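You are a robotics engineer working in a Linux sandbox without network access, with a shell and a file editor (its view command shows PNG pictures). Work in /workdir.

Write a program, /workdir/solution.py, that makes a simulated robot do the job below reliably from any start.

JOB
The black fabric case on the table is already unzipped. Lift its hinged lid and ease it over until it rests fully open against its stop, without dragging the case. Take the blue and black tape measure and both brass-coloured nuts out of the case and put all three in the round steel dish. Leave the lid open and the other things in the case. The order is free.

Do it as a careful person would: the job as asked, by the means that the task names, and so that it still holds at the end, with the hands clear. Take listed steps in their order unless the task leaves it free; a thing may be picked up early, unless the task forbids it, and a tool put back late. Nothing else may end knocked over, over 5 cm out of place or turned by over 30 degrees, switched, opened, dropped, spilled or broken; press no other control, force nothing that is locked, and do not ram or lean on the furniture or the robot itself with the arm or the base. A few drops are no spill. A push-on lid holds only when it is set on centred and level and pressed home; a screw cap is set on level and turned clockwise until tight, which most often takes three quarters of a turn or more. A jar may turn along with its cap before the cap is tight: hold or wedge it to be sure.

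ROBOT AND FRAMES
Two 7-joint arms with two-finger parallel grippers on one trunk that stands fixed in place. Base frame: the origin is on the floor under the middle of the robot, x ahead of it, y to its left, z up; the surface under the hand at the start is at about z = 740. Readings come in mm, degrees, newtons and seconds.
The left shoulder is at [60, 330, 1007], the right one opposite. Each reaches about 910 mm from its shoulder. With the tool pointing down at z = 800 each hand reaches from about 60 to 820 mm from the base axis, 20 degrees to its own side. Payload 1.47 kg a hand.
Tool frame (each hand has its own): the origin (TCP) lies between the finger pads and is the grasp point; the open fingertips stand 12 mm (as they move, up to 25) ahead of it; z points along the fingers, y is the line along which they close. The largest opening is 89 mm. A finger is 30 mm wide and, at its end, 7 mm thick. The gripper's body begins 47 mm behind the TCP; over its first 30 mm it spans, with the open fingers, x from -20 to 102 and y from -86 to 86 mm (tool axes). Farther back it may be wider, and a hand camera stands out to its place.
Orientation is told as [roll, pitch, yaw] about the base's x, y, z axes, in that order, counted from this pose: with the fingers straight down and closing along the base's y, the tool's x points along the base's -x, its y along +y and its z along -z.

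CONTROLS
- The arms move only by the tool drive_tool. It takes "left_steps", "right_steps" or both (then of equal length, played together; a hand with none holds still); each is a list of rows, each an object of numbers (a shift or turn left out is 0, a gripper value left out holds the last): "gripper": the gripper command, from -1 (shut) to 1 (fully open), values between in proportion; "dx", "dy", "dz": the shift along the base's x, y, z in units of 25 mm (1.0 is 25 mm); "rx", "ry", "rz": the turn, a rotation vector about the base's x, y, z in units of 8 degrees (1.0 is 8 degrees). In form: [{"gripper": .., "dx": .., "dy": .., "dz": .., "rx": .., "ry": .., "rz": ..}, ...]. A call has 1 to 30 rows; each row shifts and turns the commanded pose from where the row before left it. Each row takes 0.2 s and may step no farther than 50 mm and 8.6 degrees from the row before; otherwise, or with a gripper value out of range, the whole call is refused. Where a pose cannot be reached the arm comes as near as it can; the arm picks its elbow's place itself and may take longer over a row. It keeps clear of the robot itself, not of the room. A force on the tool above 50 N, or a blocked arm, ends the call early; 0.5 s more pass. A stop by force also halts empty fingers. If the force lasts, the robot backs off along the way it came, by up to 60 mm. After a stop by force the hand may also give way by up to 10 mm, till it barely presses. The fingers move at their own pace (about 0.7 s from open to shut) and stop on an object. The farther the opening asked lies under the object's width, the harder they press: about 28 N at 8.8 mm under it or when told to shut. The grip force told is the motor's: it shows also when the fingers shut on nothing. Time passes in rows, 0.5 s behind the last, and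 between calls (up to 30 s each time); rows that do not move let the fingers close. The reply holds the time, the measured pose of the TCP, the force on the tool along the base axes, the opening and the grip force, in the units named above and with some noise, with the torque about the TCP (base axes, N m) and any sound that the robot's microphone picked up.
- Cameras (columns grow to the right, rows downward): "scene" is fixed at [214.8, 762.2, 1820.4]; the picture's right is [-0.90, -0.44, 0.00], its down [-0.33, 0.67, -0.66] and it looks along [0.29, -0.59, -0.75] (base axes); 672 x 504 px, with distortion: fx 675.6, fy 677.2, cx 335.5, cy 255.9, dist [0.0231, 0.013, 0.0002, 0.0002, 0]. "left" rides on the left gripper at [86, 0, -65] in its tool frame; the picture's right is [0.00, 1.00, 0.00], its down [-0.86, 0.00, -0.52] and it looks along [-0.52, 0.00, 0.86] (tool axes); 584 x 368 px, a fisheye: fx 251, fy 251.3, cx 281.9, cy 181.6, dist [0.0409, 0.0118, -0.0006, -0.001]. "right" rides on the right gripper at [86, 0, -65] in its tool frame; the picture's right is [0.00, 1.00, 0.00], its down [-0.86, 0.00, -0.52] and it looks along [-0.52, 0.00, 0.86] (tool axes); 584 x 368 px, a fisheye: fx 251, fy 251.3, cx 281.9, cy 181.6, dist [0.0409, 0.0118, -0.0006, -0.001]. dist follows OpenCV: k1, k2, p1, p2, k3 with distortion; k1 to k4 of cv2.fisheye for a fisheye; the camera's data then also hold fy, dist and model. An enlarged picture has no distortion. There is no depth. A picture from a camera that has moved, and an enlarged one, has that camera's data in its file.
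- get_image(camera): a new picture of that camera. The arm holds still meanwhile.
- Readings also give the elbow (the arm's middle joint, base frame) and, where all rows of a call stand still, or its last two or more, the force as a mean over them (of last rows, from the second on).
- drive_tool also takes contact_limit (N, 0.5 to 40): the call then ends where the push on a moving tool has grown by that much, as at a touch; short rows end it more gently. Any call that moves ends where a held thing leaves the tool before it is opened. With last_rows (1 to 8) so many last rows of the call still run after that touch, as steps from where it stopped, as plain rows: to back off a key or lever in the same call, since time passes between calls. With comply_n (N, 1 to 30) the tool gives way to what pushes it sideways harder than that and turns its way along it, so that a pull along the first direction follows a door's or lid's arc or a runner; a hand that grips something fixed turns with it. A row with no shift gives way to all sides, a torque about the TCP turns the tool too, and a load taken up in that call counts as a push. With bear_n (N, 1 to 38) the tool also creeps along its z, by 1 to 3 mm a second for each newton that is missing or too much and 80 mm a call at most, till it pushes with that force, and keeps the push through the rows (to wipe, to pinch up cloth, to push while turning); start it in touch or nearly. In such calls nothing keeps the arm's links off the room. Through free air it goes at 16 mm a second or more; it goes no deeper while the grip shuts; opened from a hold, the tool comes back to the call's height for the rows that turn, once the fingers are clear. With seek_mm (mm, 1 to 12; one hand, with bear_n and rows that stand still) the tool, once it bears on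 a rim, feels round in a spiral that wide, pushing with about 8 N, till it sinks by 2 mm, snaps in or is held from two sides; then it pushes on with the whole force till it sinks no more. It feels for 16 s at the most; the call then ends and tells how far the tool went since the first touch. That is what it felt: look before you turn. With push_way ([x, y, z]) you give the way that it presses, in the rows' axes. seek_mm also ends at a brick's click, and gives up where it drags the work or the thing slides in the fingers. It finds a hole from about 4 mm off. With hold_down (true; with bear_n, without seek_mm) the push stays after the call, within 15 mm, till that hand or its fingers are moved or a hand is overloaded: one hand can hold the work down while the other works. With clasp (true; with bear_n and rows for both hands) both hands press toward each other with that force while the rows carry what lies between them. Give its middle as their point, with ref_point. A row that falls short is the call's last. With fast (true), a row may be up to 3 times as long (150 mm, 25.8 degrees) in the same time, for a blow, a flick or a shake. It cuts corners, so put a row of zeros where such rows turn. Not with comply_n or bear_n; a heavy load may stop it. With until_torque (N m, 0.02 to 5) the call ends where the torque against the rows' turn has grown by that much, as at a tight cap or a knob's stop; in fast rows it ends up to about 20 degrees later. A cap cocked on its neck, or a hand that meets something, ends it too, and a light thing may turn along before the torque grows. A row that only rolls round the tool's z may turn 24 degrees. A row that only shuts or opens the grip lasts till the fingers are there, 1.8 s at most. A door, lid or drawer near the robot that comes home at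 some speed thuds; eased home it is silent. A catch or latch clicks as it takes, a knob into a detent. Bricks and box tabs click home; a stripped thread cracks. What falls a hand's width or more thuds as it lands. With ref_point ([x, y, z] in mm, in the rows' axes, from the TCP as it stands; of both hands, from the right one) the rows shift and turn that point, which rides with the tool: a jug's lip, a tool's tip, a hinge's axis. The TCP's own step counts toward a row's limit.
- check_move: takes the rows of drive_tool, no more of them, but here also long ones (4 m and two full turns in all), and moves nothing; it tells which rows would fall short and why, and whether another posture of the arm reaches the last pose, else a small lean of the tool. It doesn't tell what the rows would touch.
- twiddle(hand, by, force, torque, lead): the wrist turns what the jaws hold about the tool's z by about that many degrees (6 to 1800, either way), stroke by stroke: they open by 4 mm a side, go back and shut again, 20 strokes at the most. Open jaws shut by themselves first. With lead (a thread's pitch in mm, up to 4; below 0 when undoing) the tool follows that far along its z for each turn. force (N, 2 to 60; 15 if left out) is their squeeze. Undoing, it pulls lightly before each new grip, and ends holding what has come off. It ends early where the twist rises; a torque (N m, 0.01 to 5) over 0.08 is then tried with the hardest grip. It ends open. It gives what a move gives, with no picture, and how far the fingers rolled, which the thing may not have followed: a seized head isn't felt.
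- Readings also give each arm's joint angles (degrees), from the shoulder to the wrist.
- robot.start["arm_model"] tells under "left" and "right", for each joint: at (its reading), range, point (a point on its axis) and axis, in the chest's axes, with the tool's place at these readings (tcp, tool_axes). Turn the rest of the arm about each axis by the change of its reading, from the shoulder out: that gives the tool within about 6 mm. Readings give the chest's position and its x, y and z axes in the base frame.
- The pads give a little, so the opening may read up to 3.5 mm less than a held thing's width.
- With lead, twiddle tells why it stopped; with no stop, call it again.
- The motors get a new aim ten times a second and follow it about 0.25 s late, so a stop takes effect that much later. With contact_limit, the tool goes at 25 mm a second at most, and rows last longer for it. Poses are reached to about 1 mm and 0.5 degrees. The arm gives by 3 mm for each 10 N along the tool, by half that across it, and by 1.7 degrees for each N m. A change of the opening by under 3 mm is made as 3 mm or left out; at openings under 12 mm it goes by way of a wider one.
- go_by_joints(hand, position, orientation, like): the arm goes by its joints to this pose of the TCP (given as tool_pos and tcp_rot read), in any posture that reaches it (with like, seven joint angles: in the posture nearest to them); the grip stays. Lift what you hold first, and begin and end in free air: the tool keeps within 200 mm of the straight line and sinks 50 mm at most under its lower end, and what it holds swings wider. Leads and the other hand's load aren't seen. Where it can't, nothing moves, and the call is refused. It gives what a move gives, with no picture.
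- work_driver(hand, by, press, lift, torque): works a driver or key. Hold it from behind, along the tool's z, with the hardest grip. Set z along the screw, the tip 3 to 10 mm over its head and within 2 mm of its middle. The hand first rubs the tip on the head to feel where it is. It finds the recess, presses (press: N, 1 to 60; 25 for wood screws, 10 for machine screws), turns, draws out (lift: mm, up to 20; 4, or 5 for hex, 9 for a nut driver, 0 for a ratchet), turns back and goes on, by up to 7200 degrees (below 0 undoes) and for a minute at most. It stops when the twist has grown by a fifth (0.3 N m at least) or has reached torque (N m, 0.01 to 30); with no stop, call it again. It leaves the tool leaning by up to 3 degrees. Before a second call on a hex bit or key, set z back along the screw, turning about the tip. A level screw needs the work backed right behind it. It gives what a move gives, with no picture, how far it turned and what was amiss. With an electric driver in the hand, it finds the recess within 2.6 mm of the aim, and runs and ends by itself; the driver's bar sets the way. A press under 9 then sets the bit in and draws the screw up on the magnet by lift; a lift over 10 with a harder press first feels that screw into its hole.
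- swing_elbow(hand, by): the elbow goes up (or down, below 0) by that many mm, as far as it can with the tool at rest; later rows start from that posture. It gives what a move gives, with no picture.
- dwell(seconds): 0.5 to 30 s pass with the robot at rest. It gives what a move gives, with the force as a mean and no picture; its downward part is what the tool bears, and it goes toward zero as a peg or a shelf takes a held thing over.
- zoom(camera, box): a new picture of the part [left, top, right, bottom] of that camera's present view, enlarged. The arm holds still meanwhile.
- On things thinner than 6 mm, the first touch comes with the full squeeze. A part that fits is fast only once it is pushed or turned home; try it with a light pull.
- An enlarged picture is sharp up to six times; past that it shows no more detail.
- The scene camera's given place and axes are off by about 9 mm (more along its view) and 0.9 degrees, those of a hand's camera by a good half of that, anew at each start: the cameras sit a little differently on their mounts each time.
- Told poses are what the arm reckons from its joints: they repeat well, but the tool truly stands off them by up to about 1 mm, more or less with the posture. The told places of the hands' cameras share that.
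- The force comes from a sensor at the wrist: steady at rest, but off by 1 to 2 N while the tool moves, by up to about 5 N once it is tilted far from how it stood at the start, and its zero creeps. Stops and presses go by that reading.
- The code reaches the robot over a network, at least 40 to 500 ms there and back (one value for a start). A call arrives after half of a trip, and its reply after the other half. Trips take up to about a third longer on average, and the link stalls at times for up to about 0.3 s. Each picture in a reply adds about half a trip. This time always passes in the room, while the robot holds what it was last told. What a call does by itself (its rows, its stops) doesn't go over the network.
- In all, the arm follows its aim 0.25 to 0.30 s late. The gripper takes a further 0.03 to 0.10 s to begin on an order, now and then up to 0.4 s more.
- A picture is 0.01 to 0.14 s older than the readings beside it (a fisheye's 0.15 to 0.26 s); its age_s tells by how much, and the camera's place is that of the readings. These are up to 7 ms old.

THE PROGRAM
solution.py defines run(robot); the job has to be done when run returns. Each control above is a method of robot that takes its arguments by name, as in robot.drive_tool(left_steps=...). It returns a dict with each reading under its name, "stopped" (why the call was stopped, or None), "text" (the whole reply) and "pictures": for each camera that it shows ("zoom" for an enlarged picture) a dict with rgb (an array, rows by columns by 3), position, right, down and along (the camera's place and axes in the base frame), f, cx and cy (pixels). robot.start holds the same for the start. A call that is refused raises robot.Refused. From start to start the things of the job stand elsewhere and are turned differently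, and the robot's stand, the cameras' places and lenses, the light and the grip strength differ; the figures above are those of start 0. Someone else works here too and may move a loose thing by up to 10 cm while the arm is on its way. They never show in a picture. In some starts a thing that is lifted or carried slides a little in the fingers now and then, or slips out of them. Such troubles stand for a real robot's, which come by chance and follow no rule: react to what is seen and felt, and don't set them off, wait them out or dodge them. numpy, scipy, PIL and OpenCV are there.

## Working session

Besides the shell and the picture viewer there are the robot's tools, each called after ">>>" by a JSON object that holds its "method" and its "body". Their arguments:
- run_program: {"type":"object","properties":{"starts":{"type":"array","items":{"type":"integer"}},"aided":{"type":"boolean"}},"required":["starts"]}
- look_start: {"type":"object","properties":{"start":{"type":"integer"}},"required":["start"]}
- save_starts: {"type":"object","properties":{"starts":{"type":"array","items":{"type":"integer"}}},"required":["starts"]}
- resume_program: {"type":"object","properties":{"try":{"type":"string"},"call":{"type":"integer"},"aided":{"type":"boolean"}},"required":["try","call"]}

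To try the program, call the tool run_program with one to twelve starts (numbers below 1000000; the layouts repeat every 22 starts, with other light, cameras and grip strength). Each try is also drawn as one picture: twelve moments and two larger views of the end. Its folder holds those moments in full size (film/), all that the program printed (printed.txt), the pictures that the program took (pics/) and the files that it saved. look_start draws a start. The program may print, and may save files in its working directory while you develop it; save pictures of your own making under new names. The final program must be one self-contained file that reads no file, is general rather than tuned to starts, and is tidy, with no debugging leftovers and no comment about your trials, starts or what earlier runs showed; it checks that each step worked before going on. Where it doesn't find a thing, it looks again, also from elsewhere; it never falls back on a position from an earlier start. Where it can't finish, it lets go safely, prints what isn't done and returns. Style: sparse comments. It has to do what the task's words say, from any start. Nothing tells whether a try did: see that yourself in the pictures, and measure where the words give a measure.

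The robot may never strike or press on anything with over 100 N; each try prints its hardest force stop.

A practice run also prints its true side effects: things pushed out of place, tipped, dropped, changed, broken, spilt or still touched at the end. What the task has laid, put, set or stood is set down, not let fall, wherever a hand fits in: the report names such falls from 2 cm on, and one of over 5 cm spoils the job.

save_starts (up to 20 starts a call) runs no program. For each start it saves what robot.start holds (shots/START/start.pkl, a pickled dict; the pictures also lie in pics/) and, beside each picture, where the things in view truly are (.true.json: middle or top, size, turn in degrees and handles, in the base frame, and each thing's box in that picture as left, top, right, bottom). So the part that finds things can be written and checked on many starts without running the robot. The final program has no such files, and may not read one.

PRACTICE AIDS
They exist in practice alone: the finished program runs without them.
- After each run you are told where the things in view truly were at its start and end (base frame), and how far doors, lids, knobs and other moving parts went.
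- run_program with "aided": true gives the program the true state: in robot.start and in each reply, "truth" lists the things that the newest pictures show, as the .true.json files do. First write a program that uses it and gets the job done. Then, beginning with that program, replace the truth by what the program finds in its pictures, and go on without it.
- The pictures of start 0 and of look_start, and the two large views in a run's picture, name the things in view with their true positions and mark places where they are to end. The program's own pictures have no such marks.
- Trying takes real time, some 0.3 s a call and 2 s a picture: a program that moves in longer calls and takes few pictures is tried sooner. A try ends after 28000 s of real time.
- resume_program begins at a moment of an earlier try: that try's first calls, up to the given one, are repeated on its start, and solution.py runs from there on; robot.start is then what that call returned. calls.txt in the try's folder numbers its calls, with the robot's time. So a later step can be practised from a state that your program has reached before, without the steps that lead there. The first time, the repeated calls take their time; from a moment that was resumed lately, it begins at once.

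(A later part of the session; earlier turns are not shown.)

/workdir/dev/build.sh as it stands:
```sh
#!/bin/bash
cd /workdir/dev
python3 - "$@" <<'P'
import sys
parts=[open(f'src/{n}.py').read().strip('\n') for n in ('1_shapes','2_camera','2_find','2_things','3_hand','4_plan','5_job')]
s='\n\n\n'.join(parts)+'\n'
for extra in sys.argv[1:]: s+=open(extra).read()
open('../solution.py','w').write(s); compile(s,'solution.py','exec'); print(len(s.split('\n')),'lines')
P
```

>>> {"method": "run_program", "body": {"starts": [214,215,216,217,218,219,220,221], "aided": true}}

```text
start 214: the program ran to its end; ended at 226 s after 128 calls; force stops 0; side effects: none; picture: runs/036_start214/film.png
truly, at the start (base frame, mm): case lid middle [776.0, 98.0, 845.0], turned to 49.6 degrees (shut 0.0, open 170.0); tape measure middle [785.0, 139.0, 776.0], turned 10.0 degrees; parts dish middle [516.0, 115.0, 761.0], turned 3.0 degrees; axle nut middle [755.0, 176.0, 748.0], turned -90.0 degrees; axle nut middle [761.0, 100.0, 748.0], turned -70.0 degrees
truly, at the end (base frame, mm): case lid middle [806.0, -40.0, 774.0], turned to 170.0 degrees (shut 0.0, open 170.0); tape measure middle [506.0, 93.0, 787.0], turned -25.0 degrees; parts dish middle [516.0, 115.0, 761.0], turned 3.0 degrees; axle nut middle [503.0, 143.0, 759.0], turned 168.0 degrees; axle nut middle [545.0, 129.0, 759.0], turned -153.0 degrees; plus key middle [616.0, 346.0, 785.0], slid to -0.0 (shut 0.0, open 2.0); power key middle [603.0, 344.0, 771.0], slid to -0.0 (shut 0.0, open 2.0); minus key middle [590.0, 342.0, 757.0], slid to -0.0 (shut 0.0, open 2.0); display lead middle [623.0, 439.0, 752.0]; handlebar display middle [633.0, 319.0, 767.0], turned -90.0 degrees
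truly, parts that move: case lid turns from 0 (shut) to 170 (open) degrees: 49.6 at the start, 49.6 to 170 on the way, 170 at the end; plus key slides from 0 (shut) to 2 (open) mm: -0 at the start, -0 to -0 on the way, -0 at the end; power key slides from 0 (shut) to 2 (open) mm: -0 at the start, -0 to -0 on the way, -0 at the end; right clamp screw turns from 0 (shut) to 360 (open) degrees: -0 at the start, -0 to -0 on the way, -0 at the end; minus key slides from 0 (shut) to 2 (open) mm: -0 at the start, -0 to -0 on the way, -0 at the end; zip slider slides from 0 (shut) to 197 (open) mm: 197 at the start, 197 to 197 on the way, 197 at the end; right clamp band turns from 0 (shut) to 15 (open) degrees: 0 at the start, 0 to 0 on the way, 0 at the end; left clamp screw turns from 0 (shut) to 360 (open) degrees: 0 at the start, 0 to 0 on the way, 0 at the end
Done: the lid is open and all three things are in the dish.

start 215: the program ran to its end; ended at 419 s after 297 calls; force stops 0; side effects: none; picture: runs/036_start215/film.png
truly, at the start (base frame, mm): case lid middle [776.0, 98.0, 845.0], turned to 49.6 degrees (shut 0.0, open 170.0); tape measure middle [785.0, 139.0, 776.0], turned 10.0 degrees; parts dish middle [411.0, 24.0, 761.0], turned 103.0 degrees; axle nut middle [755.0, 176.0, 748.0], turned -90.0 degrees; axle nut middle [761.0, 100.0, 748.0], turned -70.0 degrees
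truly, at the end (base frame, mm): case lid middle [806.0, -40.0, 774.0], turned to 170.0 degrees (shut 0.0, open 170.0); tape measure middle [424.0, 4.0, 770.0], turned 31.0 degrees; parts dish middle [411.0, 24.0, 761.0], turned 103.0 degrees; axle nut middle [412.0, 62.0, 759.0], turned -167.0 degrees; axle nut middle [386.0, 49.0, 764.0], turned -58.0 degrees; plus key middle [616.0, 346.0, 785.0], slid to -0.0 (shut 0.0, open 2.0); power key middle [603.0, 344.0, 771.0], slid to -0.0 (shut 0.0, open 2.0); minus key middle [590.0, 342.0, 757.0], slid to -0.0 (shut 0.0, open 2.0); display lead middle [623.0, 439.0, 752.0]; handlebar display middle [633.0, 319.0, 767.0], turned -90.0 degrees
truly, parts that move: case lid turns from 0 (shut) to 170 (open) degrees: 49.6 at the start, 49.6 to 170 on the way, 170 at the end; right clamp screw turns from 0 (shut) to 360 (open) degrees: -0 at the start, -0 to -0 on the way, -0 at the end; zip slider slides from 0 (shut) to 197 (open) mm: 197 at the start, 197 to 197 on the way, 197 at the end; plus key slides from 0 (shut) to 2 (open) mm: -0 at the start, -0 to -0 on the way, -0 at the end; right clamp band turns from 0 (shut) to 15 (open) degrees: 0 at the start, 0 to 0 on the way, 0 at the end; power key slides from 0 (shut) to 2 (open) mm: -0 at the start, -0 to -0 on the way, -0 at the end; minus key slides from 0 (shut) to 2 (open) mm: -0 at the start, -0 to -0 on the way, -0 at the end; left clamp screw turns from 0 (shut) to 360 (open) degrees: 0 at the start, 0 to 0 on the way, 0 at the end
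FAULT tape 0.58
the tape slipped out of the fingers
FAULT tape 0.28
the tape slipped out of the fingers
the nut slipped out of the fingers
the nut slipped out of the fingers
Done: the lid is open and all three things are in the dish.

start 216: the program ran to its end; ended at 436 s after 203 calls; force stops 0; side effects: none; picture: runs/036_start216/film.png
truly, at the start (base frame, mm): case lid middle [726.0, 98.0, 845.0], turned to 49.6 degrees (shut 0.0, open 170.0); tape measure middle [735.0, 139.0, 776.0], turned 10.0 degrees; parts dish middle [269.0, -75.0, 761.0], turned 74.0 degrees; axle nut middle [705.0, 176.0, 748.0], turned -90.0 degrees; axle nut middle [711.0, 100.0, 748.0], turned -70.0 degrees; plus key middle [566.0, 346.0, 785.0], slid to -0.0 (shut 0.0, open 2.0); power key middle [553.0, 344.0, 771.0], slid to -0.0 (shut 0.0, open 2.0); handlebar display middle [583.0, 319.0, 767.0], turned -90.0 degrees; minus key middle [540.0, 342.0, 757.0], slid to -0.0 (shut 0.0, open 2.0)
truly, at the end (base frame, mm): case lid middle [756.0, -40.0, 774.0], turned to 170.0 degrees (shut 0.0, open 170.0); tape measure middle [244.0, -68.0, 787.0], turned 81.0 degrees; parts dish middle [269.0, -75.0, 761.0], turned 74.0 degrees; axle nut middle [288.0, -58.0, 759.0], turned -64.0 degrees; axle nut middle [291.0, -100.0, 759.0], turned -109.0 degrees; plus key middle [566.0, 346.0, 785.0], slid to -0.0 (shut 0.0, open 2.0); power key middle [553.0, 344.0, 771.0], slid to -0.0 (shut 0.0, open 2.0); minus key middle [540.0, 342.0, 757.0], slid to -0.0 (shut 0.0, open 2.0); display lead middle [573.0, 439.0, 752.0]; handlebar display middle [583.0, 319.0, 767.0], turned -90.0 degrees; throttle grip middle [655.0, 431.0, 760.0], turned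 to -0.0 degrees (shut 0.0, open 65.0)
truly, parts that move: case lid turns from 0 (shut) to 170 (open) degrees: 49.6 at the start, 49.6 to 170 on the way, 170 at the end; plus key slides from 0 (shut) to 2 (open) mm: -0 at the start, -0 to -0 on the way, -0 at the end; power key slides from 0 (shut) to 2 (open) mm: -0 at the start, -0 to -0 on the way, -0 at the end; minus key slides from 0 (shut) to 2 (open) mm: -0 at the start, -0 to -0 on the way, -0 at the end; throttle grip turns from 0 (shut) to 65 (open) degrees: -0 at the start, -0 to -0 on the way, -0 at the end; zip slider slides from 0 (shut) to 197 (open) mm: 197 at the start, 197 to 197 on the way, 197 at the end; right clamp screw turns from 0 (shut) to 360 (open) degrees: -0 at the start, -0 to -0 on the way, -0 at the end; right clamp band turns from 0 (shut) to 15 (open) degrees: 0 at the start, 0 to 0 on the way, 0 at the end
FAULT tape 0.52
the tape slipped out of the fingers
FAULT tape 0.4
the tape slipped out of the fingers
Done: the lid is open and all three things are in the dish.

start 217: the program ran to its end; ended at 369 s after 179 calls; force stops 0; side effects: none; picture: runs/036_start217/film.png
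truly, at the start (base frame, mm): case lid middle [776.0, 98.0, 845.0], turned to 49.6 degrees (shut 0.0, open 170.0); tape measure middle [785.0, 139.0, 776.0], turned 10.0 degrees; parts dish middle [352.0, 20.0, 761.0], turned 72.0 degrees; axle nut middle [755.0, 176.0, 748.0], turned -90.0 degrees; axle nut middle [761.0, 100.0, 748.0], turned -70.0 degrees
truly, at the end (base frame, mm): case lid middle [806.0, -40.0, 774.0], turned to 170.0 degrees (shut 0.0, open 170.0); tape measure middle [342.0, 1.0, 770.0], turned -60.0 degrees; parts dish middle [352.0, 20.0, 761.0], turned 72.0 degrees; axle nut middle [390.0, 36.0, 759.0], turned 88.0 degrees; axle nut middle [355.0, 57.0, 759.0], turned -166.0 degrees; plus key middle [616.0, 346.0, 785.0], slid to -0.0 (shut 0.0, open 2.0); power key middle [603.0, 344.0, 771.0], slid to -0.0 (shut 0.0, open 2.0); minus key middle [590.0, 342.0, 757.0], slid to -0.0 (shut 0.0, open 2.0); display lead middle [623.0, 439.0, 752.0]; handlebar display middle [633.0, 319.0, 767.0], turned -90.0 degrees
truly, parts that move: case lid turns from 0 (shut) to 170 (open) degrees: 49.6 at the start, 49.6 to 170 on the way, 170 at the end; right clamp screw turns from 0 (shut) to 360 (open) degrees: -0 at the start, -0 to -0 on the way, -0 at the end; zip slider slides from 0 (shut) to 197 (open) mm: 197 at the start, 197 to 197 on the way, 197 at the end; plus key slides from 0 (shut) to 2 (open) mm: -0 at the start, -0 to -0 on the way, -0 at the end; right clamp band turns from 0 (shut) to 15 (open) degrees: 0 at the start, 0 to 0 on the way, 0 at the end; power key slides from 0 (shut) to 2 (open) mm: -0 at the start, -0 to -0 on the way, -0 at the end; minus key slides from 0 (shut) to 2 (open) mm: -0 at the start, -0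 to -0 on the way, -0 at the end; left clamp screw turns from 0 (shut) to 360 (open) degrees: 0 at the start, 0 to 0 on the way, 0 at the end
FAULT tape 0.39
the tape slipped out of the fingers
FAULT tape 0.58
the tape slipped out of the fingers
Done: the lid is open and all three things are in the dish.

start 218: the program ran to its end; ended at 317 s after 203 calls; force stops 0; side effects: none; picture: runs/036_start218/film.png
truly, at the start (base frame, mm): case lid middle [726.0, 48.0, 845.0], turned to 49.6 degrees (shut 0.0, open 170.0); tape measure middle [735.0, 89.0, 776.0], turned 10.0 degrees; parts dish middle [282.0, 72.0, 761.0], turned 45.0 degrees; axle nut middle [705.0, 126.0, 748.0], turned -90.0 degrees; axle nut middle [711.0, 50.0, 748.0], turned -70.0 degrees
truly, at the end (base frame, mm): case lid middle [756.0, -90.0, 774.0], turned to 170.0 degrees (shut 0.0, open 170.0); tape measure middle [275.0, 96.0, 770.0], turned -47.0 degrees; parts dish middle [282.0, 72.0, 761.0], turned 45.0 degrees; axle nut middle [261.0, 41.0, 759.0], turned -4.0 degrees; axle nut middle [302.0, 49.0, 759.0], turned -110.0 degrees; display lead middle [573.0, 389.0, 752.0]; plus key middle [566.0, 296.0, 785.0], slid to -0.0 (shut 0.0, open 2.0); power key middle [553.0, 294.0, 771.0], slid to -0.0 (shut 0.0, open 2.0); minus key middle [540.0, 292.0, 757.0], slid to -0.0 (shut 0.0, open 2.0); handlebar display middle [583.0, 269.0, 767.0], turned -90.0 degrees; cut-off brake middle [618.0, -358.0, 756.0], turned -90.0 degrees
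truly, parts that move: case lid turns from 0 (shut) to 170 (open) degrees: 49.6 at the start, 49.6 to 170 on the way, 170 at the end; minus key slides from 0 (shut) to 2 (open) mm: -0 at the start, -0 to -0 on the way, -0 at the end; power key slides from 0 (shut) to 2 (open) mm: -0 at the start, -0 to -0 on the way, -0 at the end; plus key slides from 0 (shut) to 2 (open) mm: -0 at the start, -0 to -0 on the way, -0 at the end; right clamp screw turns from 0 (shut) to 360 (open) degrees: -0 at the start, -0 to -0 on the way, -0 at the end; zip slider slides from 0 (shut) to 197 (open) mm: 197 at the start, 197 to 197 on the way, 197 at the end; right clamp band turns from 0 (shut) to 15 (open) degrees: 0 at the start, 0 to 0 on the way, 0 at the end; left clamp screw turns from 0 (shut) to 360 (open) degrees: 0 at the start, 0 to 0 on the way, 0 at the end
FAULT tape 0.51
the tape slipped out of the fingers
FAULT tape 0.32
the tape slipped out of the fingers
the tape is not where it was
Done: the lid is open and all three things are in the dish.

start 219: the program ran to its end; ended at 351 s after 225 calls; force stops 0; side effects: none; picture: runs/036_start219/film.png
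truly, at the start (base frame, mm): case lid middle [776.0, 98.0, 845.0], turned to 49.6 degrees (shut 0.0, open 170.0); tape measure middle [785.0, 139.0, 776.0], turned 10.0 degrees; parts dish middle [449.0, 283.0, 761.0], turned -97.0 degrees; axle nut middle [755.0, 176.0, 748.0], turned -90.0 degrees; axle nut middle [761.0, 100.0, 748.0], turned -70.0 degrees; plus key middle [616.0, 346.0, 785.0], slid to -0.0 (shut 0.0, open 2.0); power key middle [603.0, 344.0, 771.0], slid to -0.0 (shut 0.0, open 2.0); minus key middle [590.0, 342.0, 757.0], slid to -0.0 (shut 0.0, open 2.0); handlebar display middle [633.0, 319.0, 767.0], turned -90.0 degrees
truly, at the end (base frame, mm): case lid middle [815.0, -46.0, 774.0], turned to 170.0 degrees (shut 0.0, open 170.0); tape measure middle [472.0, 285.0, 770.0], turned -13.0 degrees; parts dish middle [451.0, 281.0, 761.0], turned -96.0 degrees; axle nut middle [422.0, 252.0, 759.0], turned 38.0 degrees; axle nut middle [405.0, 284.0, 759.0], turned -68.0 degrees; plus key middle [617.0, 361.0, 785.0], slid to -0.0 (shut 0.0, open 2.0); power key middle [604.0, 358.0, 771.0], slid to -0.0 (shut 0.0, open 2.0); minus key middle [592.0, 355.0, 757.0], slid to -0.0 (shut 0.0, open 2.0); display lead middle [627.0, 447.0, 751.0]; handlebar display middle [637.0, 337.0, 767.0], turned -83.0 degrees
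truly, parts that move: case lid turns from 0 (shut) to 170 (open) degrees: 49.6 at the start, 49.6 to 170 on the way, 170 at the end; plus key slides from 0 (shut) to 2 (open) mm: -0 at the start, -0 to -0 on the way, -0 at the end; power key slides from 0 (shut) to 2 (open) mm: -0 at the start, -0 to -0 on the way, -0 at the end; minus key slides from 0 (shut) to 2 (open) mm: -0 at the start, -0 to -0 on the way, -0 at the end; throttle grip turns from 0 (shut) to 65 (open) degrees: -0 at the start, -0 to -0 on the way, -0 at the end; right clamp screw turns from 0 (shut) to 360 (open) degrees: -0 at the start, -0 to -0 on the way, -0 at the end; zip slider slides from 0 (shut) to 197 (open) mm: 197 at the start, 197 to 197 on the way, 197 at the end; right clamp band turns from 0 (shut) to 15 (open) degrees: 0 at the start, 0 to 0 on the way, 0 at the end
FAULT tape 0.55
the tape slipped out of the fingers
the fingers did not get down beside the tape
FAULT tape 0.19
the tape slipped out of the fingers
the nut is not where it was
Done: the lid is open and all three things are in the dish.

start 220: the program ran to its end; ended at 320 s after 198 calls; force stops 0; side effects: none; picture: runs/036_start220/film.png
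truly, at the start (base frame, mm): case lid middle [776.0, 98.0, 845.0], turned to 49.6 degrees (shut 0.0, open 170.0); tape measure middle [785.0, 139.0, 776.0], turned 10.0 degrees; parts dish middle [336.0, 121.0, 761.0], turned -86.0 degrees; axle nut middle [755.0, 176.0, 748.0], turned -90.0 degrees; axle nut middle [761.0, 100.0, 748.0], turned -70.0 degrees; plus key middle [616.0, 346.0, 785.0], slid to -0.0 (shut 0.0, open 2.0); power key middle [603.0, 344.0, 771.0], slid to -0.0 (shut 0.0, open 2.0); minus key middle [590.0, 342.0, 757.0], slid to -0.0 (shut 0.0, open 2.0); handlebar display middle [633.0, 319.0, 767.0], turned -90.0 degrees
truly, at the end (base frame, mm): case lid middle [807.0, -40.0, 774.0], turned to 170.0 degrees (shut 0.0, open 170.0); tape measure middle [310.0, 97.0, 788.0], turned 124.0 degrees; parts dish middle [333.0, 120.0, 761.0], turned -86.0 degrees; axle nut middle [355.0, 119.0, 759.0], turned -23.0 degrees; axle nut middle [338.0, 157.0, 759.0], turned -144.0 degrees; plus key middle [616.0, 346.0, 785.0], slid to -0.0 (shut 0.0, open 2.0); power key middle [603.0, 344.0, 771.0], slid to -0.0 (shut 0.0, open 2.0); minus key middle [590.0, 342.0, 757.0], slid to -0.0 (shut 0.0, open 2.0); display lead middle [623.0, 439.0, 752.0]; handlebar display middle [633.0, 319.0, 767.0], turned -90.0 degrees
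truly, parts that move: case lid turns from 0 (shut) to 170 (open) degrees: 49.6 at the start, 49.6 to 170 on the way, 170 at the end; plus key slides from 0 (shut) to 2 (open) mm: -0 at the start, -0 to -0 on the way, -0 at the end; power key slides from 0 (shut) to 2 (open) mm: -0 at the start, -0 to -0 on the way, -0 at the end; minus key slides from 0 (shut) to 2 (open) mm: -0 at the start, -0 to -0 on the way, -0 at the end; right clamp screw turns from 0 (shut) to 360 (open) degrees: -0 at the start, -0 to -0 on the way, -0 at the end; zip slider slides from 0 (shut) to 197 (open) mm: 197 at the start, 197 to 197 on the way, 197 at the end; right clamp band turns from 0 (shut) to 15 (open) degrees: 0 at the start, 0 to 0 on the way, 0 at the end; left clamp screw turns from 0 (shut) to 360 (open) degrees: 0 at the start, 0 to 0 on the way, 0 at the end
FAULT tape 0.46
the tape slipped out of the fingers
the tape is not where it was
Done: the lid is open and all three things are in the dish.

start 221: the program ran to its end; ended at 313 s after 188 calls; force stops 0; side effects: none; picture: runs/036_start221/film.png
truly, at the start (base frame, mm): case lid middle [776.0, 98.0, 845.0], turned to 49.6 degrees (shut 0.0, open 170.0); tape measure middle [785.0, 139.0, 776.0], turned 10.0 degrees; parts dish middle [473.0, -108.0, 761.0], turned 40.0 degrees; axle nut middle [755.0, 176.0, 748.0], turned -90.0 degrees; axle nut middle [761.0, 100.0, 748.0], turned -70.0 degrees
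truly, at the end (base frame, mm): case lid middle [807.0, -39.0, 774.0], turned to 170.0 degrees (shut 0.0, open 170.0); tape measure middle [453.0, -137.0, 787.0], turned -36.0 degrees; parts dish middle [473.0, -108.0, 761.0], turned 40.0 degrees; axle nut middle [459.0, -72.0, 759.0], turned -155.0 degrees; axle nut middle [501.0, -103.0, 759.0], turned -47.0 degrees; plus key middle [616.0, 346.0, 785.0], slid to -0.0 (shut 0.0, open 2.0); power key middle [603.0, 344.0, 771.0], slid to -0.0 (shut 0.0, open 2.0); minus key middle [590.0, 342.0, 757.0], slid to -0.0 (shut 0.0, open 2.0); display lead middle [623.0, 439.0, 752.0]; handlebar display middle [633.0, 319.0, 767.0], turned -90.0 degrees
truly, parts that move: case lid turns from 0 (shut) to 170 (open) degrees: 49.6 at the start, 49.6 to 170 on the way, 170 at the end; plus key slides from 0 (shut) to 2 (open) mm: -0 at the start, -0 to -0 on the way, -0 at the end; power key slides from 0 (shut) to 2 (open) mm: -0 at the start, -0 to -0 on the way, -0 at the end; minus key slides from 0 (shut) to 2 (open) mm: -0 at the start, -0 to -0 on the way, -0 at the end; right clamp screw turns from 0 (shut) to 360 (open) degrees: -0 at the start, -0 to -0 on the way, -0 at the end; zip slider slides from 0 (shut) to 197 (open) mm: 197 at the start, 197 to 197 on the way, 197 at the end; left clamp screw turns from 0 (shut) to 360 (open) degrees: 0 at the start, 0 to 0 on the way, 0 at the end; cut-off lever turns from 0 (shut) to 26 (open) degrees: -0 at the start, -0 to -0 on the way, -0 at the end
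the tape slipped out of the fingers
FAULT tape 0.51
the tape slipped out of the fingers
the nut is not where it was
Done: the lid is open and all three things are in the dish.
```

```bash
cd /workdir/dev; ./build.sh; cp -r src src_v7; awk 'length>120' ../solution.py | head; python3 -m pyflakes ../solution.py 2>&1 | head; grep -n "open(\|pickle\|truth\|import " ../solution.py; grep -n "#" ../solution.py; sed -n 1,310p ../solution.py
```

```text
1737 lines
python3.13: No module named pyflakes
5:from contextlib import contextmanager, suppress
6:from dataclasses import astuple, dataclass, replace
7:from functools import cache
8:from itertools import chain, islice, product
10:import cv2
11:import numpy as np
12:from scipy.spatial.transform import Rotation
38:# ---------------------------------------------------------------- geometry
113:# ---------------------------------------------------------------- the things
257:# ---------------------------------------------------------------- the gripper, in tool axes
306:# ---------------------------------------------------------------- pictures
522:# ---------------------------------------------------------------- finding the case and the dish
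616:# ---------------------------------------------------------------- finding the nuts and the tape measure
714:            facing *= np.where(self.GLOSSY, np.clip(4 * slant - 1, 0, 1), 1)  # at a grazing angle the discs mirror
804:# ---------------------------------------------------------------- moving a hand
982:# ---------------------------------------------------------------- planning
1235:# ---------------------------------------------------------------- the job
1255:    # ------------------------------------------------------------ going and looking
1309:    # ------------------------------------------------------------ the case and the dish
1362:    # ------------------------------------------------------------ the lid
1404:    # ------------------------------------------------------------ finding the things
1502:    # ------------------------------------------------------------ moving the things
1649:            self.robot.dwell(seconds=3)  # a dropped nut may roll for a while
1692:    # ------------------------------------------------------------ the whole
"""Open the zip case and move the tape measure and both brass nuts into the steel dish.

Lengths are in mm, angles in degrees, places in the robot's base frame.
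"""
from contextlib import contextmanager, suppress
from dataclasses import astuple, dataclass, replace
from functools import cache
from itertools import chain, islice, product

import cv2
import numpy as np
from scipy.spatial.transform import Rotation

TABLE = 740.0
UP = np.array([0.0, 0.0, 1.0])
WORK_AREA = np.array([550.0, 0.0, TABLE])
TOOL_DOWN = np.diag([-1.0, 1.0, -1.0])
CAMERA_ON_TOOL = np.array([86.0, 0.0, -65.0])
FULL_OPENING = 89.0


class Trouble(Exception):
    """A step has not worked."""


class Slip(Trouble):
    """The held thing has left the fingers."""


@contextmanager
def noting_trouble():
    try:
        yield
    except Trouble as trouble:
        print(trouble)


# ---------------------------------------------------------------- geometry

def unit(v):
    return v / np.maximum(np.linalg.norm(v, axis=-1, keepdims=True), 1e-9)


def level(angle):
    return np.array([np.cos(np.radians(angle)), np.sin(np.radians(angle)), 0.0])


def azimuth(v):
    return np.degrees(np.arctan2(v[1], v[0]))


def wrap(angle):
    return (angle + 180.0) % 360.0 - 180.0


def apart(a, b):
    """Horizontal distance."""
    return np.linalg.norm((np.asarray(a)[..., :2] - np.asarray(b)[..., :2]), axis=-1)


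def at_height(p, z):
    return np.array([p[0], p[1], z], float)


def spin(rotvec):
    return cv2.Rodrigues(np.radians(np.asarray(rotvec, float)))[0]


def attitude(heading, lean=0.0, towards=0.0):
    """Tool axes with the camera on the side `heading` and the fingers leaning `towards` an azimuth."""
    return spin(lean * level(towards - 90)) @ spin((heading - 180) * UP) @ TOOL_DOWN


def swing_and_heading(axes):
    pivot = np.cross(-UP, axes[:, 2])
    swing = unit(pivot) * np.degrees(np.arctan2(np.linalg.norm(pivot), -axes[2, 2]))
    return swing, azimuth(spin(-swing) @ axes[:, 0])


def circle(radius, count):
    a = np.linspace(0, 2 * np.pi, count, endpoint=False)
    return radius * np.c_[np.cos(a), np.sin(a), np.zeros(count)]


def rounded_rectangle(half, radius, per_corner=5):
    quarter = np.linspace(0, 90, per_corner)
    signs = ((1, 1), (-1, 1), (-1, -1), (1, -1))
    return np.array([np.r_[np.multiply(sign, np.subtract(half, radius)), 0] + radius * level(90 * k + a)
                     for k, sign in enumerate(signs) for a in quarter])


def subdivided(polygon, parts):
    return np.linspace(polygon, np.roll(polygon, 1, axis=0), parts, endpoint=False).reshape(-1, 3)


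def box_distance(points, half, radius=0.0):
    q = np.abs(points) - np.asarray(half) + np.asarray(radius)[..., None]
    return np.linalg.norm(np.maximum(q, 0), axis=-1) + np.minimum(q.max(axis=-1), 0) - radius


def extruded(across, along):
    return box_distance(np.stack([across, along], -1) + 1e3, (1e3, 1e3))


def first_of(candidates):
    return next(filter(None, candidates), None)


def lattice(*ranges):
    return np.array(list(product(*ranges)), float)


# ---------------------------------------------------------------- the things

@dataclass
class Case:
    """Tray and lid; `yaw` is the way of the hinge's axis, about which the lid opens by `angle`."""
    x: float
    y: float
    yaw: float
    angle: float

    HALF = (139.0, 88.0)
    CORNER = 31.5
    RIM, FLOOR, WALL = 27.5, 3.0, 7.0
    HINGE = np.array([0.0, -93.0, 29.0])
    LID_MIDDLE, LID_EDGE, LID_INNER, LID_OUTER = 91.5, 180.0, 1.5, 14.0
    AJAR, STOP = 42.0, 170.0

    @property
    def origin(self):
        return np.array([self.x, self.y, TABLE])

    @property
    def axes(self):
        return spin(self.yaw * UP)

    @property
    def hinge(self):
        return self.origin + self.axes @ self.HINGE

    @property
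    def lid_axes(self):
        """Columns: along the hinge, towards the free edge, out of the lid's outer face."""
        return self.axes @ spin([self.angle, 0, 0])

    def bodies(self):
        """Corner points of the tray and of the lid."""
        ring = rounded_rectangle(self.HALF, self.CORNER)
        tray = np.vstack([ring, ring + self.RIM * UP])
        lid = np.vstack([ring + [0, self.LID_MIDDLE, h] for h in (self.LID_INNER, self.LID_OUTER)])
        return [self.origin + tray @ self.axes.T, self.hinge + lid @ self.lid_axes.T]

    def outside(self, points):
        """Horizontal distance from the tray's outer wall, negative within it."""
        return box_distance(((points - self.origin) @ self.axes)[..., :2], self.HALF, self.CORNER)

    def distance(self, points):
        wall = extruded(np.abs(self.outside(points) + self.WALL / 2) - self.WALL / 2, points[..., 2] - TABLE - self.RIM)
        q = (points - self.hinge) @ self.lid_axes - [0, self.LID_MIDDLE, (self.LID_INNER + self.LID_OUTER) / 2]
        lid = extruded(box_distance(q[..., :2], self.HALF, self.CORNER),
                       np.abs(q[..., 2]) - (self.LID_OUTER - self.LID_INNER) / 2)
        return np.minimum(wall, lid)

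    def hides(self, thing, eye):
        return self.distance(np.linspace(thing.points(), eye, 50)[1:]).min() < 0

    def lid_surface(self, p, margin=0.0):
        """Height of the open lid's inner face at p, or None more than `margin` beside the lid."""
        normal = self.lid_axes[:, 2]
        if normal[2] > -0.9:
            return None
        q = p + UP * (self.LID_INNER - (p - self.hinge) @ normal) / normal[2]
        beside = box_distance(((q - self.hinge) @ self.lid_axes)[:2] - [0, self.LID_MIDDLE], self.HALF, self.CORNER)
        return q[2] if beside < margin else None


@dataclass
class Dish:
    x: float
    y: float

    RIM_RADIUS, FLOOR_RADIUS, RIM, FLOOR = 74.0, 61.0, 41.5, 13.5
    SLOPE = 0.35

    @property
    def origin(self):
        return np.array([self.x, self.y, TABLE])

    def bodies(self):
        rim, foot = circle(self.RIM_RADIUS, 48) + self.RIM * UP, circle(self.FLOOR_RADIUS + 1, 48)
        return [self.origin + np.vstack([rim, foot])]

    def holds(self, thing):
        return apart(thing.centre, self.origin) < self.FLOOR_RADIUS and thing.bottom < TABLE + self.FLOOR + 15

    def distance(self, points, from_within=False):
        """Distance from the wall; from within, all that lies beyond the wall counts as solid."""
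        z = points[..., 2] - TABLE
        radius = np.interp(z, [self.FLOOR, self.RIM], [self.FLOOR_RADIUS, self.RIM_RADIUS - 3])
        inwards = radius - apart(points, self.origin)
        return extruded(inwards if from_within else np.abs(inwards + 2) - 2, z - self.RIM - 1)


@dataclass(eq=False)
class Thing:
    """A nut or the tape measure; `axes` are its front, its top, and the normal of its label or along its bore."""
    kind: str
    centre: np.ndarray
    axes: np.ndarray

    HALVES = {"tape": np.array([36.0, 33.5, 16.0]), "nut": np.array([11.5, 11.5, 5.5])}
    ROUNDING = {"tape": (32.0, 5.0), "nut": (11.5, 11.5)}

    @property
    def half(self):
        return self.HALVES[self.kind]

    @property
    def on_edge(self):
        return abs(self.axes[2, 2]) < 0.7

    @property
    def lying(self):
        """Whether this is the tape measure on its side."""
        return self.kind == "tape" and not self.on_edge

    @property
    def bottom(self):
        return self.points()[:, 2].min()

    def points(self):
        upper, lower = (rounded_rectangle(self.half[:2], radius, 4) for radius in self.ROUNDING[self.kind])
        corners = np.vstack([upper[:8], lower[8:]])
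        ring = subdivided(corners, 4 if self.kind == "tape" else 1)
        return self.centre + np.vstack([ring + s * self.half[2] * UP for s in (-1, 0, 1)]) @ self.axes.T

    def distance(self, points):
        q = (points - self.centre) @ self.axes
        radius = np.where(q[..., 1] > 0, *self.ROUNDING[self.kind])
        return extruded(box_distance(q[..., :2], self.half[:2], radius), np.abs(q[..., 2]) - self.half[2])


def floor_height(p, case, dish):
    """Height of what a thing would lie on at p."""
    if dish and apart(p, dish.origin) < Dish.RIM_RADIUS - 5:
        return TABLE + Dish.FLOOR
    if case.outside(p) < 0:
        return TABLE + Case.FLOOR
    return case.lid_surface(p) or TABLE


def clearance(points, obstacles):
    return np.min([o.distance(points).min(axis=-1) for o in obstacles], axis=0)


# ---------------------------------------------------------------- the gripper, in tool axes

def link_angle(opening):
    return np.arccos((opening / 2 - 9) / 55)


def fingertip(opening):
    """How far the fingertips stand ahead of the TCP."""
    return 55 * np.sin(link_angle(opening)) - 29.9


def finger_bodies(opening):
    """Corner points of the pad, its plate and the bar behind it, for both fingers."""
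    y, z = opening / 2, fingertip(opening) - 2.0
    pad = lattice((-13.7, 13.7), (y - 0.4, y + 3), (z - 37, z))
    plate = lattice((-15.7, 15.7), (y + 0.7, y + 6.8), (z - 37, z))
    bar = lattice((-8, 8), (y + 4, y + 13.5), (z - 37, z - 9.3))
    return [part * [1, side, 1] for side in (-1, 1) for part in (pad, plate, bar)]


def knuckle(opening):
    a = link_angle(opening) - np.radians(25.5)
    return 35 + 57 * np.cos(a), 57 * np.sin(a) - 91


def gripper_bodies(opening):
    """What the hand's own camera sees of the gripper."""
    y, z = opening / 2, fingertip(opening)
    out, back = knuckle(opening)
    links = np.vstack([lattice((-16, 16), (y, y + 25), (z - 40,)), lattice((-10, 10), (y + 6, y + 22), (z - 33,)),
                       lattice((-12, 12), (out + 8,), (back + 6,)), lattice((-16, 16), (8, out), (back - 12,))])
    return finger_bodies(opening) + [links, links * [1, -1, 1], lattice((-30, 27), (-50, 50), (-75, -47))]


@cache
def gripper_points(opening):
    y, z = opening / 2, fingertip(opening)
    links = np.linspace((y + 17, z - 45), knuckle(opening), 4)
    side = np.vstack([
        lattice((-16, -8, 0, 8, 16), (y, y + 7), z - np.array([0, 8, 16, 26, 39])),
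        lattice((-8, 8), (y + 13.5,), z - np.array([8, 16, 26, 39])),
        [(x, *link) for x in (-7, 7) for link in links],
        lattice((-25, 0, 25), (8, 30, 50), (-47, -80)),
        lattice((-55,), (17,), (-80, -120)),
        lattice((-38, 0, 38), (45,), (-150, -200)),
        [(94, 13, -62), (109, 13, -85), (75, 13, -75)]])
    return np.vstack([side, side * [1, -1, 1]])


# ---------------------------------------------------------------- pictures

WOOD = np.array([1.08, 1.0, 0.895])
```

```bash
cd /workdir/dev; cat src/2_camera.py src/2_find.py
```

```text
# ---------------------------------------------------------------- pictures

WOOD = np.array([1.08, 1.0, 0.895])


class View:
    """A picture with the camera that took it; `mount` corrects the told place and axes, `tint` the colours."""

    def __init__(self, picture, mount=np.zeros(6), tint=1.0):
        told = np.c_[picture["right"], picture["down"], picture["along"]]
        self.place, self.axes = picture["position"] + told @ mount[:3], told @ spin(mount[3:])
        self.focal = np.array([picture["f"], picture.get("fy", picture["f"])])
        self.centre = np.array([picture["cx"], picture["cy"]])
        self.rgb = (picture["rgb"] / tint).astype(np.float32)
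        self.grey = self.rgb.mean(axis=2)
        self.usable = np.ones(self.grey.shape, np.uint8)
        self.angles, k = np.linspace(0, 1.5, 600), np.r_[picture.get("dist", ()), np.zeros(5)]
        if picture.get("model") == "fisheye":
            self.radii = self.angles * np.polyval([*k[3::-1], 1], self.angles ** 2)
            height, width = self.grey.shape
            self.usable = cv2.circle(0 * self.usable, (width // 2, height // 2), int(0.48 * width), 1, -1)
        else:
            self.radii = np.tan(self.angles) * np.polyval([*np.abs(k[[4, 1]]), k[0], 1], np.tan(self.angles) ** 2)

    def warmth(self):
        """High on wood, low on steel and on dark things."""
        return np.maximum(1.6 * self.rgb[..., 0] - self.rgb[..., 2], 0)

    def yellowness(self):
        r, g, b = cv2.split(cv2.GaussianBlur(self.rgb, (0, 0), 0.8))
        return (np.minimum(r, g) - b) / (np.maximum(r, g) + 12)

    def blueness(self):
        r, g, b = cv2.split(cv2.GaussianBlur(self.rgb, (0, 0), 0.6))
        return (b - np.maximum(r, 0.9 * g)) / (b + 25)

    def cast(self):
        """The colour cast, judged by the table's wood."""
        pixels = self.project(lattice(np.arange(300, 1000, 10), np.arange(-500, 501, 10), (TABLE,)))
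        colours = sample(self.rgb, pixels[self.sees(pixels)])
        colours = colours[(colours.max(axis=1) < 250) & (colours[:, 1] > 0.65 * np.percentile(self.grey, 85))]
        if len(colours) < 50:
            return np.ones(3)
        return np.clip(np.median(colours / colours[:, 1:2], axis=0) / WOOD, 0.88, 1.12)

    def project(self, points):
        q = (points - self.place) @ self.axes
        radius = np.interp(np.arctan2(np.linalg.norm(q[..., :2], axis=-1), q[..., 2]), self.angles, self.radii)
        return self.centre + self.focal * unit(q[..., :2]) * radius[..., None]

    def rays(self, pixels):
        q = (pixels - self.centre) / self.focal
        angle = np.interp(np.linalg.norm(q, axis=-1), self.radii, self.angles)[..., None]
        return np.concatenate([unit(q) * np.sin(angle), np.cos(angle)], -1) @ self.axes.T

    def at_height(self, pixels, z):
        rays = self.rays(pixels)
        return self.place + rays * ((z - self.place[2]) / np.minimum(rays[..., 2:], -1e-3))

    def sees(self, pixels):
        return sample(self.usable.astype(np.float32), pixels) > 0.99

    def hull(self, body):
        """The corners of a convex body that make its outline, in order."""
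        return cv2.convexHull(self.flatten(body, body.mean(axis=0)).astype(np.float32), returnPoints=False).ravel()

    def flatten(self, points, towards):
        """A projection that keeps straight lines straight."""
        along = unit(towards - self.place)
        right = unit(np.cross(self.axes[:, 1], along))
        q = (points - self.place) @ np.c_[right, np.cross(along, right), along]
        return q[:, :2] / np.maximum(q[:, 2:], 1.0)

    def covers(self, body, points):
        corners = self.flatten(body[self.hull(body)], body.mean(axis=0))
        sides, to = np.roll(corners, -1, axis=0) - corners, self.flatten(points, body.mean(axis=0))[:, None] - corners
        return (sides[:, 0] * to[..., 1] - sides[:, 1] * to[..., 0] > 0).all(axis=1)

    def paint(self, bodies, margin=0):
        mask = np.zeros_like(self.usable)
        for body in bodies:
            corners = body[self.hull(body)]
            border = np.linspace(corners, np.roll(corners, -1, axis=0), 6, axis=1).reshape(-1, 3)
            cv2.fillPoly(mask, [np.round(self.project(border)).astype(np.int32)], 1)
        return cv2.dilate(mask, np.ones((2 * margin + 1, 2 * margin + 1), np.uint8))

    def outline(self, bodies, spacing=4.0):
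        """The bodies' joint outline as weights of their corners, with its outward normals in the picture."""
        corners = np.vstack(bodies)
        weights, normals, first = [], [], 0
        for body in bodies:
            a = first + self.hull(body)
            b = np.roll(a, -1)
            first += len(body)
            run = np.r_[0, np.cumsum(np.linalg.norm(self.project(corners[b]) - self.project(corners[a]), axis=1))]
            share, side = np.modf(np.interp(np.arange(0, run[-1], spacing), run, np.arange(len(run))))
            a, b = a[side.astype(int)], b[side.astype(int)]
            mix = np.eye(len(corners))[a] * (1 - share[:, None]) + np.eye(len(corners))[b] * share[:, None]
            points = mix @ corners
            tangents = unit(self.project(points + 0.1 * unit(corners[b] - corners[a])) - self.project(points))
            shown = np.ones(len(points), bool)
            for other in bodies:
                if other is not body:
                    shown &= ~self.covers(other, points)
            weights.append(mix[shown])
            normals.append(tangents[shown, ::-1] * [1, -1])
        return np.vstack(weights), np.vstack(normals)


def ground_plan(middle, reach, cell):
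    """A square grid of places about the middle, at its height."""
    steps = np.arange(-reach, reach + cell / 2, cell)
    return (middle + lattice(steps, steps, (0,))).reshape(len(steps), len(steps), 3)


def sample(image, pixels):
    flat = pixels.reshape(-1, 2).astype(np.float32)
    rows = np.resize(flat, (len(flat) // 1000 + 1, 1000, 2))
    values = cv2.remap(image, rows, None, cv2.INTER_LINEAR).reshape(-1, *image.shape[2:])
    return values[:len(flat)].reshape(*pixels.shape[:-1], *image.shape[2:])


def find_edges(view, image, pixels, normals, reach):
    """Offsets along the normals to where the image steps up, and how clear each step is."""
    offsets = np.arange(-reach - 2, reach + 2.1, 0.5)
    line = pixels[:, None] + offsets[:, None] * normals[:, None]
    along = normals[:, None, ::-1] * [1, -1]
    profile = np.mean([sample(image, line + s * along) for s in (-1.5, 0, 1.5)], axis=0)
    seen = view.sees(line)
    step = (profile[:, 4:] - profile[:, :-4]) * seen[:, 4:] * seen[:, :-4]
    contrast = step / (profile[:, 4:] + profile[:, :-4] + 20)
    merit = np.sqrt(np.maximum(step * contrast, 0)) * np.exp(-0.5 * (offsets[2:-2] / (reach + 1)) ** 2)
    row, peak = np.arange(len(pixels)), np.argmax(merit[:, 2:-2], axis=1) + 2
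    peak += np.argmax(step[row[:, None], peak[:, None] + [-1, 0, 1]], axis=1) - 1
    before, top, after = (step[row, peak + k] for k in (-1, 0, 1))
    fine = np.clip(0.25 * (after - before) / np.maximum(2 * top - before - after, 1e-3), -0.5, 0.5)
    return offsets[peak + 2] + fine, np.clip(contrast[row, peak] / 0.06 - 0.5, 0, 1) * seen[:, len(offsets) // 2]


@dataclass
class Fit:
    """What was found, and how many points of its outline lie on edges, are in sight, and are there in all."""
    found: object
    matched: float
    seen: int
    total: int

    @property
    def support(self):
        return self.matched / max(self.seen, 0.4 * self.total, 20)

    @property
    def evidence(self):
        return 2 * self.matched - self.seen


def fit_outline(shape, guess, spread, views, image_of, reaches, slack=1.0):
    """Fits the bodies shape(parameters) to the pictures' edges; each picture may be off by `slack` pixels."""
    count = len(guess)
    guess = parameters = np.r_[guess, np.zeros(2 * len(views))]
    spread = np.r_[spread, np.full(2 * len(views), slack)]
    images = [image_of(view) for view in views]

    def projected(p, weights):
        corners = np.vstack(shape(p[:count]))
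        return [view.project(w @ corners) + shift for view, w, shift in zip(views, weights, p[count:].reshape(-1, 2))]

    for reach in reaches:
        weights, normals = zip(*(view.outline(shape(parameters[:count])) for view in views))
        pixels = projected(parameters, weights)
        found = [find_edges(*each, reach) for each in zip(views, images, pixels, normals)]
        offsets, clear = (np.concatenate(part) for part in zip(*found))
        nudged = np.array([np.vstack(projected(parameters + nudge, weights)) for nudge in np.diag(spread / 100)])
        slopes = ((nudged - np.vstack(pixels)) * np.vstack(normals)).sum(axis=2).T * 100
        step = np.zeros(len(guess))
        for scale in np.array([1.0, 0.5, 0.3, 0.3]) * max(reach, 2.5):
            trusted = slopes.T * 0.1 * clear / (1 + ((slopes @ step - offsets) / scale) ** 2)
            pull = trusted @ offsets + (guess - parameters) / spread
            step = np.linalg.solve(trusted @ slopes + np.eye(len(guess)), pull)
        parameters = parameters + step * spread
    seen = sum(view.sees(p).sum() for view, p in zip(views, pixels))
    return Fit(parameters[:count], (clear * (np.abs(slopes @ step - offsets) < 1.5)).sum(), seen, len(clear))


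class HandCamera:
    """Learns how a hand's camera sits on its mount from where it shows the open fingers."""

    def __init__(self):
        self.mount, self.casts = np.zeros(6), []
        self.brightest, self.poses = 0, []

    def view(self, picture, place, axes, opening):
        if opening > FULL_OPENING - 1 and len(self.poses) < 6:
            self.learn(picture, place, axes, opening)
        view = View(picture, self.mount, np.median(self.casts or [1.0], axis=0))
        view.usable &= 1 - view.paint([place + body @ axes.T for body in gripper_bodies(opening)], 3)
        return view

    def learn(self, picture, place, axes, opening):
        self.casts.append(View(picture).cast())
        self.brightest = np.maximum(self.brightest, picture["rgb"])
        told = np.array([picture["position"] - place, picture["right"], picture["down"], picture["along"]])
        self.poses.append(told @ axes)
        pose = dict(zip(("position", "right", "down", "along"), np.mean(self.poses, axis=0)))
        view = View({**picture, **pose, "rgb": self.brightest})

        def fingers(mount):
            return [view.place + ((body - view.place) @ view.axes - mount[:3]) @ spin(mount[3:]) @ view.axes.T
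                    for body in finger_bodies(opening)]

        fit = fit_outline(fingers, np.zeros(6), (4, 4, 7, 0.2, 0.2, 0.5), [view], lambda v: v.grey,
                          (24, 16, 10, 6, 3, 2), slack=0.01)
        if fit.support > 0.4:
            self.mount = fit.found
# ---------------------------------------------------------------- finding the case and the dish

def peaks(score, count, gap):
    """Indices of the highest values that lie at least `gap` cells apart along the first two axes."""
    score = score.copy()
    for _ in range(count):
        index = np.unravel_index(np.argmax(score), score.shape)
        yield index
        score[tuple(slice(max(i - gap, 0), i + gap + 1) for i in index[:2])] = -np.inf


def fit_case(views, case, spread=(30, 30, 10, 10), slack=1.0):
    def made(p):
        return Case(p[0], p[1], wrap(p[2]), np.clip(p[3], 0, Case.STOP + 5))

    fit = fit_outline(lambda p: made(p).bodies(), astuple(case), spread, views, lambda v: v.grey,
                      (18, 12, 8, 5, 3, 2), slack)
    return replace(fit, found=made(fit.found))


def guess_cases(views, angles):
    """For each lid angle and either way round, where a case would best be dark inside and light around it."""
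    cell, border = 12, 30
    xs, ys, zs = np.arange(200, 1050, cell), np.arange(-600, 601, cell), np.arange(6, 240, cell)
    space = lattice(xs, ys, TABLE + zs)
    darkness, looks = 0, 0
    for view in views:
        pixels = view.project(space)
        light = np.percentile(view.grey[view.usable > 0], 85)
        darkness += view.sees(pixels) * np.clip((0.55 - sample(view.grey, pixels) / light) / 0.15, -1, 1)
        looks += view.sees(pixels)
    darkness = (darkness / np.maximum(looks, 1) ** 0.7).reshape(len(xs), len(ys), len(zs))
    darkness = np.pad(darkness.astype(np.float32).transpose(2, 0, 1), ((0, 0), (border, border), (border, border)))
    inner = lattice(np.linspace(-120, 120, 6), (-70, 0, 70), (0,))
    around = subdivided(rounded_rectangle(np.add(Case.HALF, 22), Case.CORNER + 22, 3), 3)
    yaws, guesses = np.arange(0, 360, 6), []
    for angle in angles:
        score = np.zeros((len(yaws), len(xs), len(ys)), np.float32)
        for (k, yaw), (points, weight) in product(enumerate(yaws), ((inner, 1), (around, -1))):
            case = Case(0, 0, yaw, angle)
            on_lid = case.hinge + (points + [0, Case.LID_MIDDLE, 8]) @ case.lid_axes.T
            points = np.vstack([case.origin + points @ case.axes.T + 12 * UP, on_lid]) - TABLE * UP
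            for i, j, h in np.clip(np.round(points / cell + [border, border, -0.5]).astype(int), 0, None):
                score[k] += darkness[h, i:i + len(xs), j:j + len(ys)] * (weight / len(points))
        for _ in range(2):
            k, i, j = np.unravel_index(np.argmax(score), score.shape)
            guesses.append((score[k, i, j], Case(xs[i], ys[j], yaws[k], angle)))
            score[np.abs(wrap(yaws - yaws[k])) < 60] = -np.inf
    return [case for _, case in sorted(guesses, key=lambda guess: -guess[0])]


def track_case(view, case, angles=()):
    """The best fit near the case's last place; with `angles`, for these lid angles and either way round."""
    shifts = [np.zeros(3)] + list(circle(28, 4) @ case.axes.T)
    stances = list(product((0, 180), angles)) or [(0, case.angle)]
    guesses = [Case(case.x + dx, case.y + dy, wrap(case.yaw + turn), angle)
               for (dx, dy, _), (turn, angle) in product(shifts, stances)]
    return max((fit_case([view], guess) for guess in guesses), key=lambda fit: fit.evidence)


def search_case(views):
    """The case that fits the views best, judged one view at a time since the cameras do not quite agree."""
    def best(guesses):
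        cases = [fit_case(views, guess).found for guess in guesses]
        return max(cases, key=lambda case: sum(fit_case([view], case, (5, 5, 1, 1), 3.0).evidence for view in views))

    rough = best(guess_cases(views, (15, 50, 90, 165)))
    return best([rough] + [replace(rough, yaw=wrap(rough.yaw + turn), angle=angle)
                           for turn, angle in product((0, 180), range(10, 171, 20))])


def fit_dish(view, dish):
    fit = fit_outline(lambda p: Dish(*p).bodies(), astuple(dish), (10, 10), [view], View.warmth,
                      (8, 5, 3, 2), slack=0.01)
    return replace(fit, found=Dish(*fit.found))


def search_dish(view, middle, radius):
    """Places in order of how well the picture's edges follow a rim about them, with that measure."""
    cell = 2.0
    plane = ground_plan(at_height(middle, TABLE + Dish.RIM), radius + 80, cell)
    pixels = view.project(plane)
    seen = cv2.erode(view.sees(pixels).astype(np.uint8), np.ones((5, 5), np.uint8))
    image = cv2.GaussianBlur(np.log(sample(view.warmth(), pixels) + 15), (0, 0), 1.0)
    slope = np.gradient(image, axis=0) + 1j * np.gradient(image, axis=1)
    edges = seen * slope ** 2 / (np.abs(slope) ** 2 + 0.02 ** 2)
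    spokes = lattice(*2 * [np.arange(-40, 41)]).reshape(81, 81, 2) @ [cell, 1j * cell]
    ring = np.exp(-0.5 * ((np.abs(spokes) - Dish.RIM_RADIUS) / 2.0) ** 2)
    kernel = ring * np.exp(2j * np.angle(spokes)) / ring.sum()
    score = cv2.filter2D(edges.real, -1, kernel.real) + cv2.filter2D(edges.imag, -1, kernel.imag)
    score[apart(plane, middle) > radius] = 0
    return [(Dish(*plane[index][:2]), score[index]) for index in peaks(score, 3, 15)]
```

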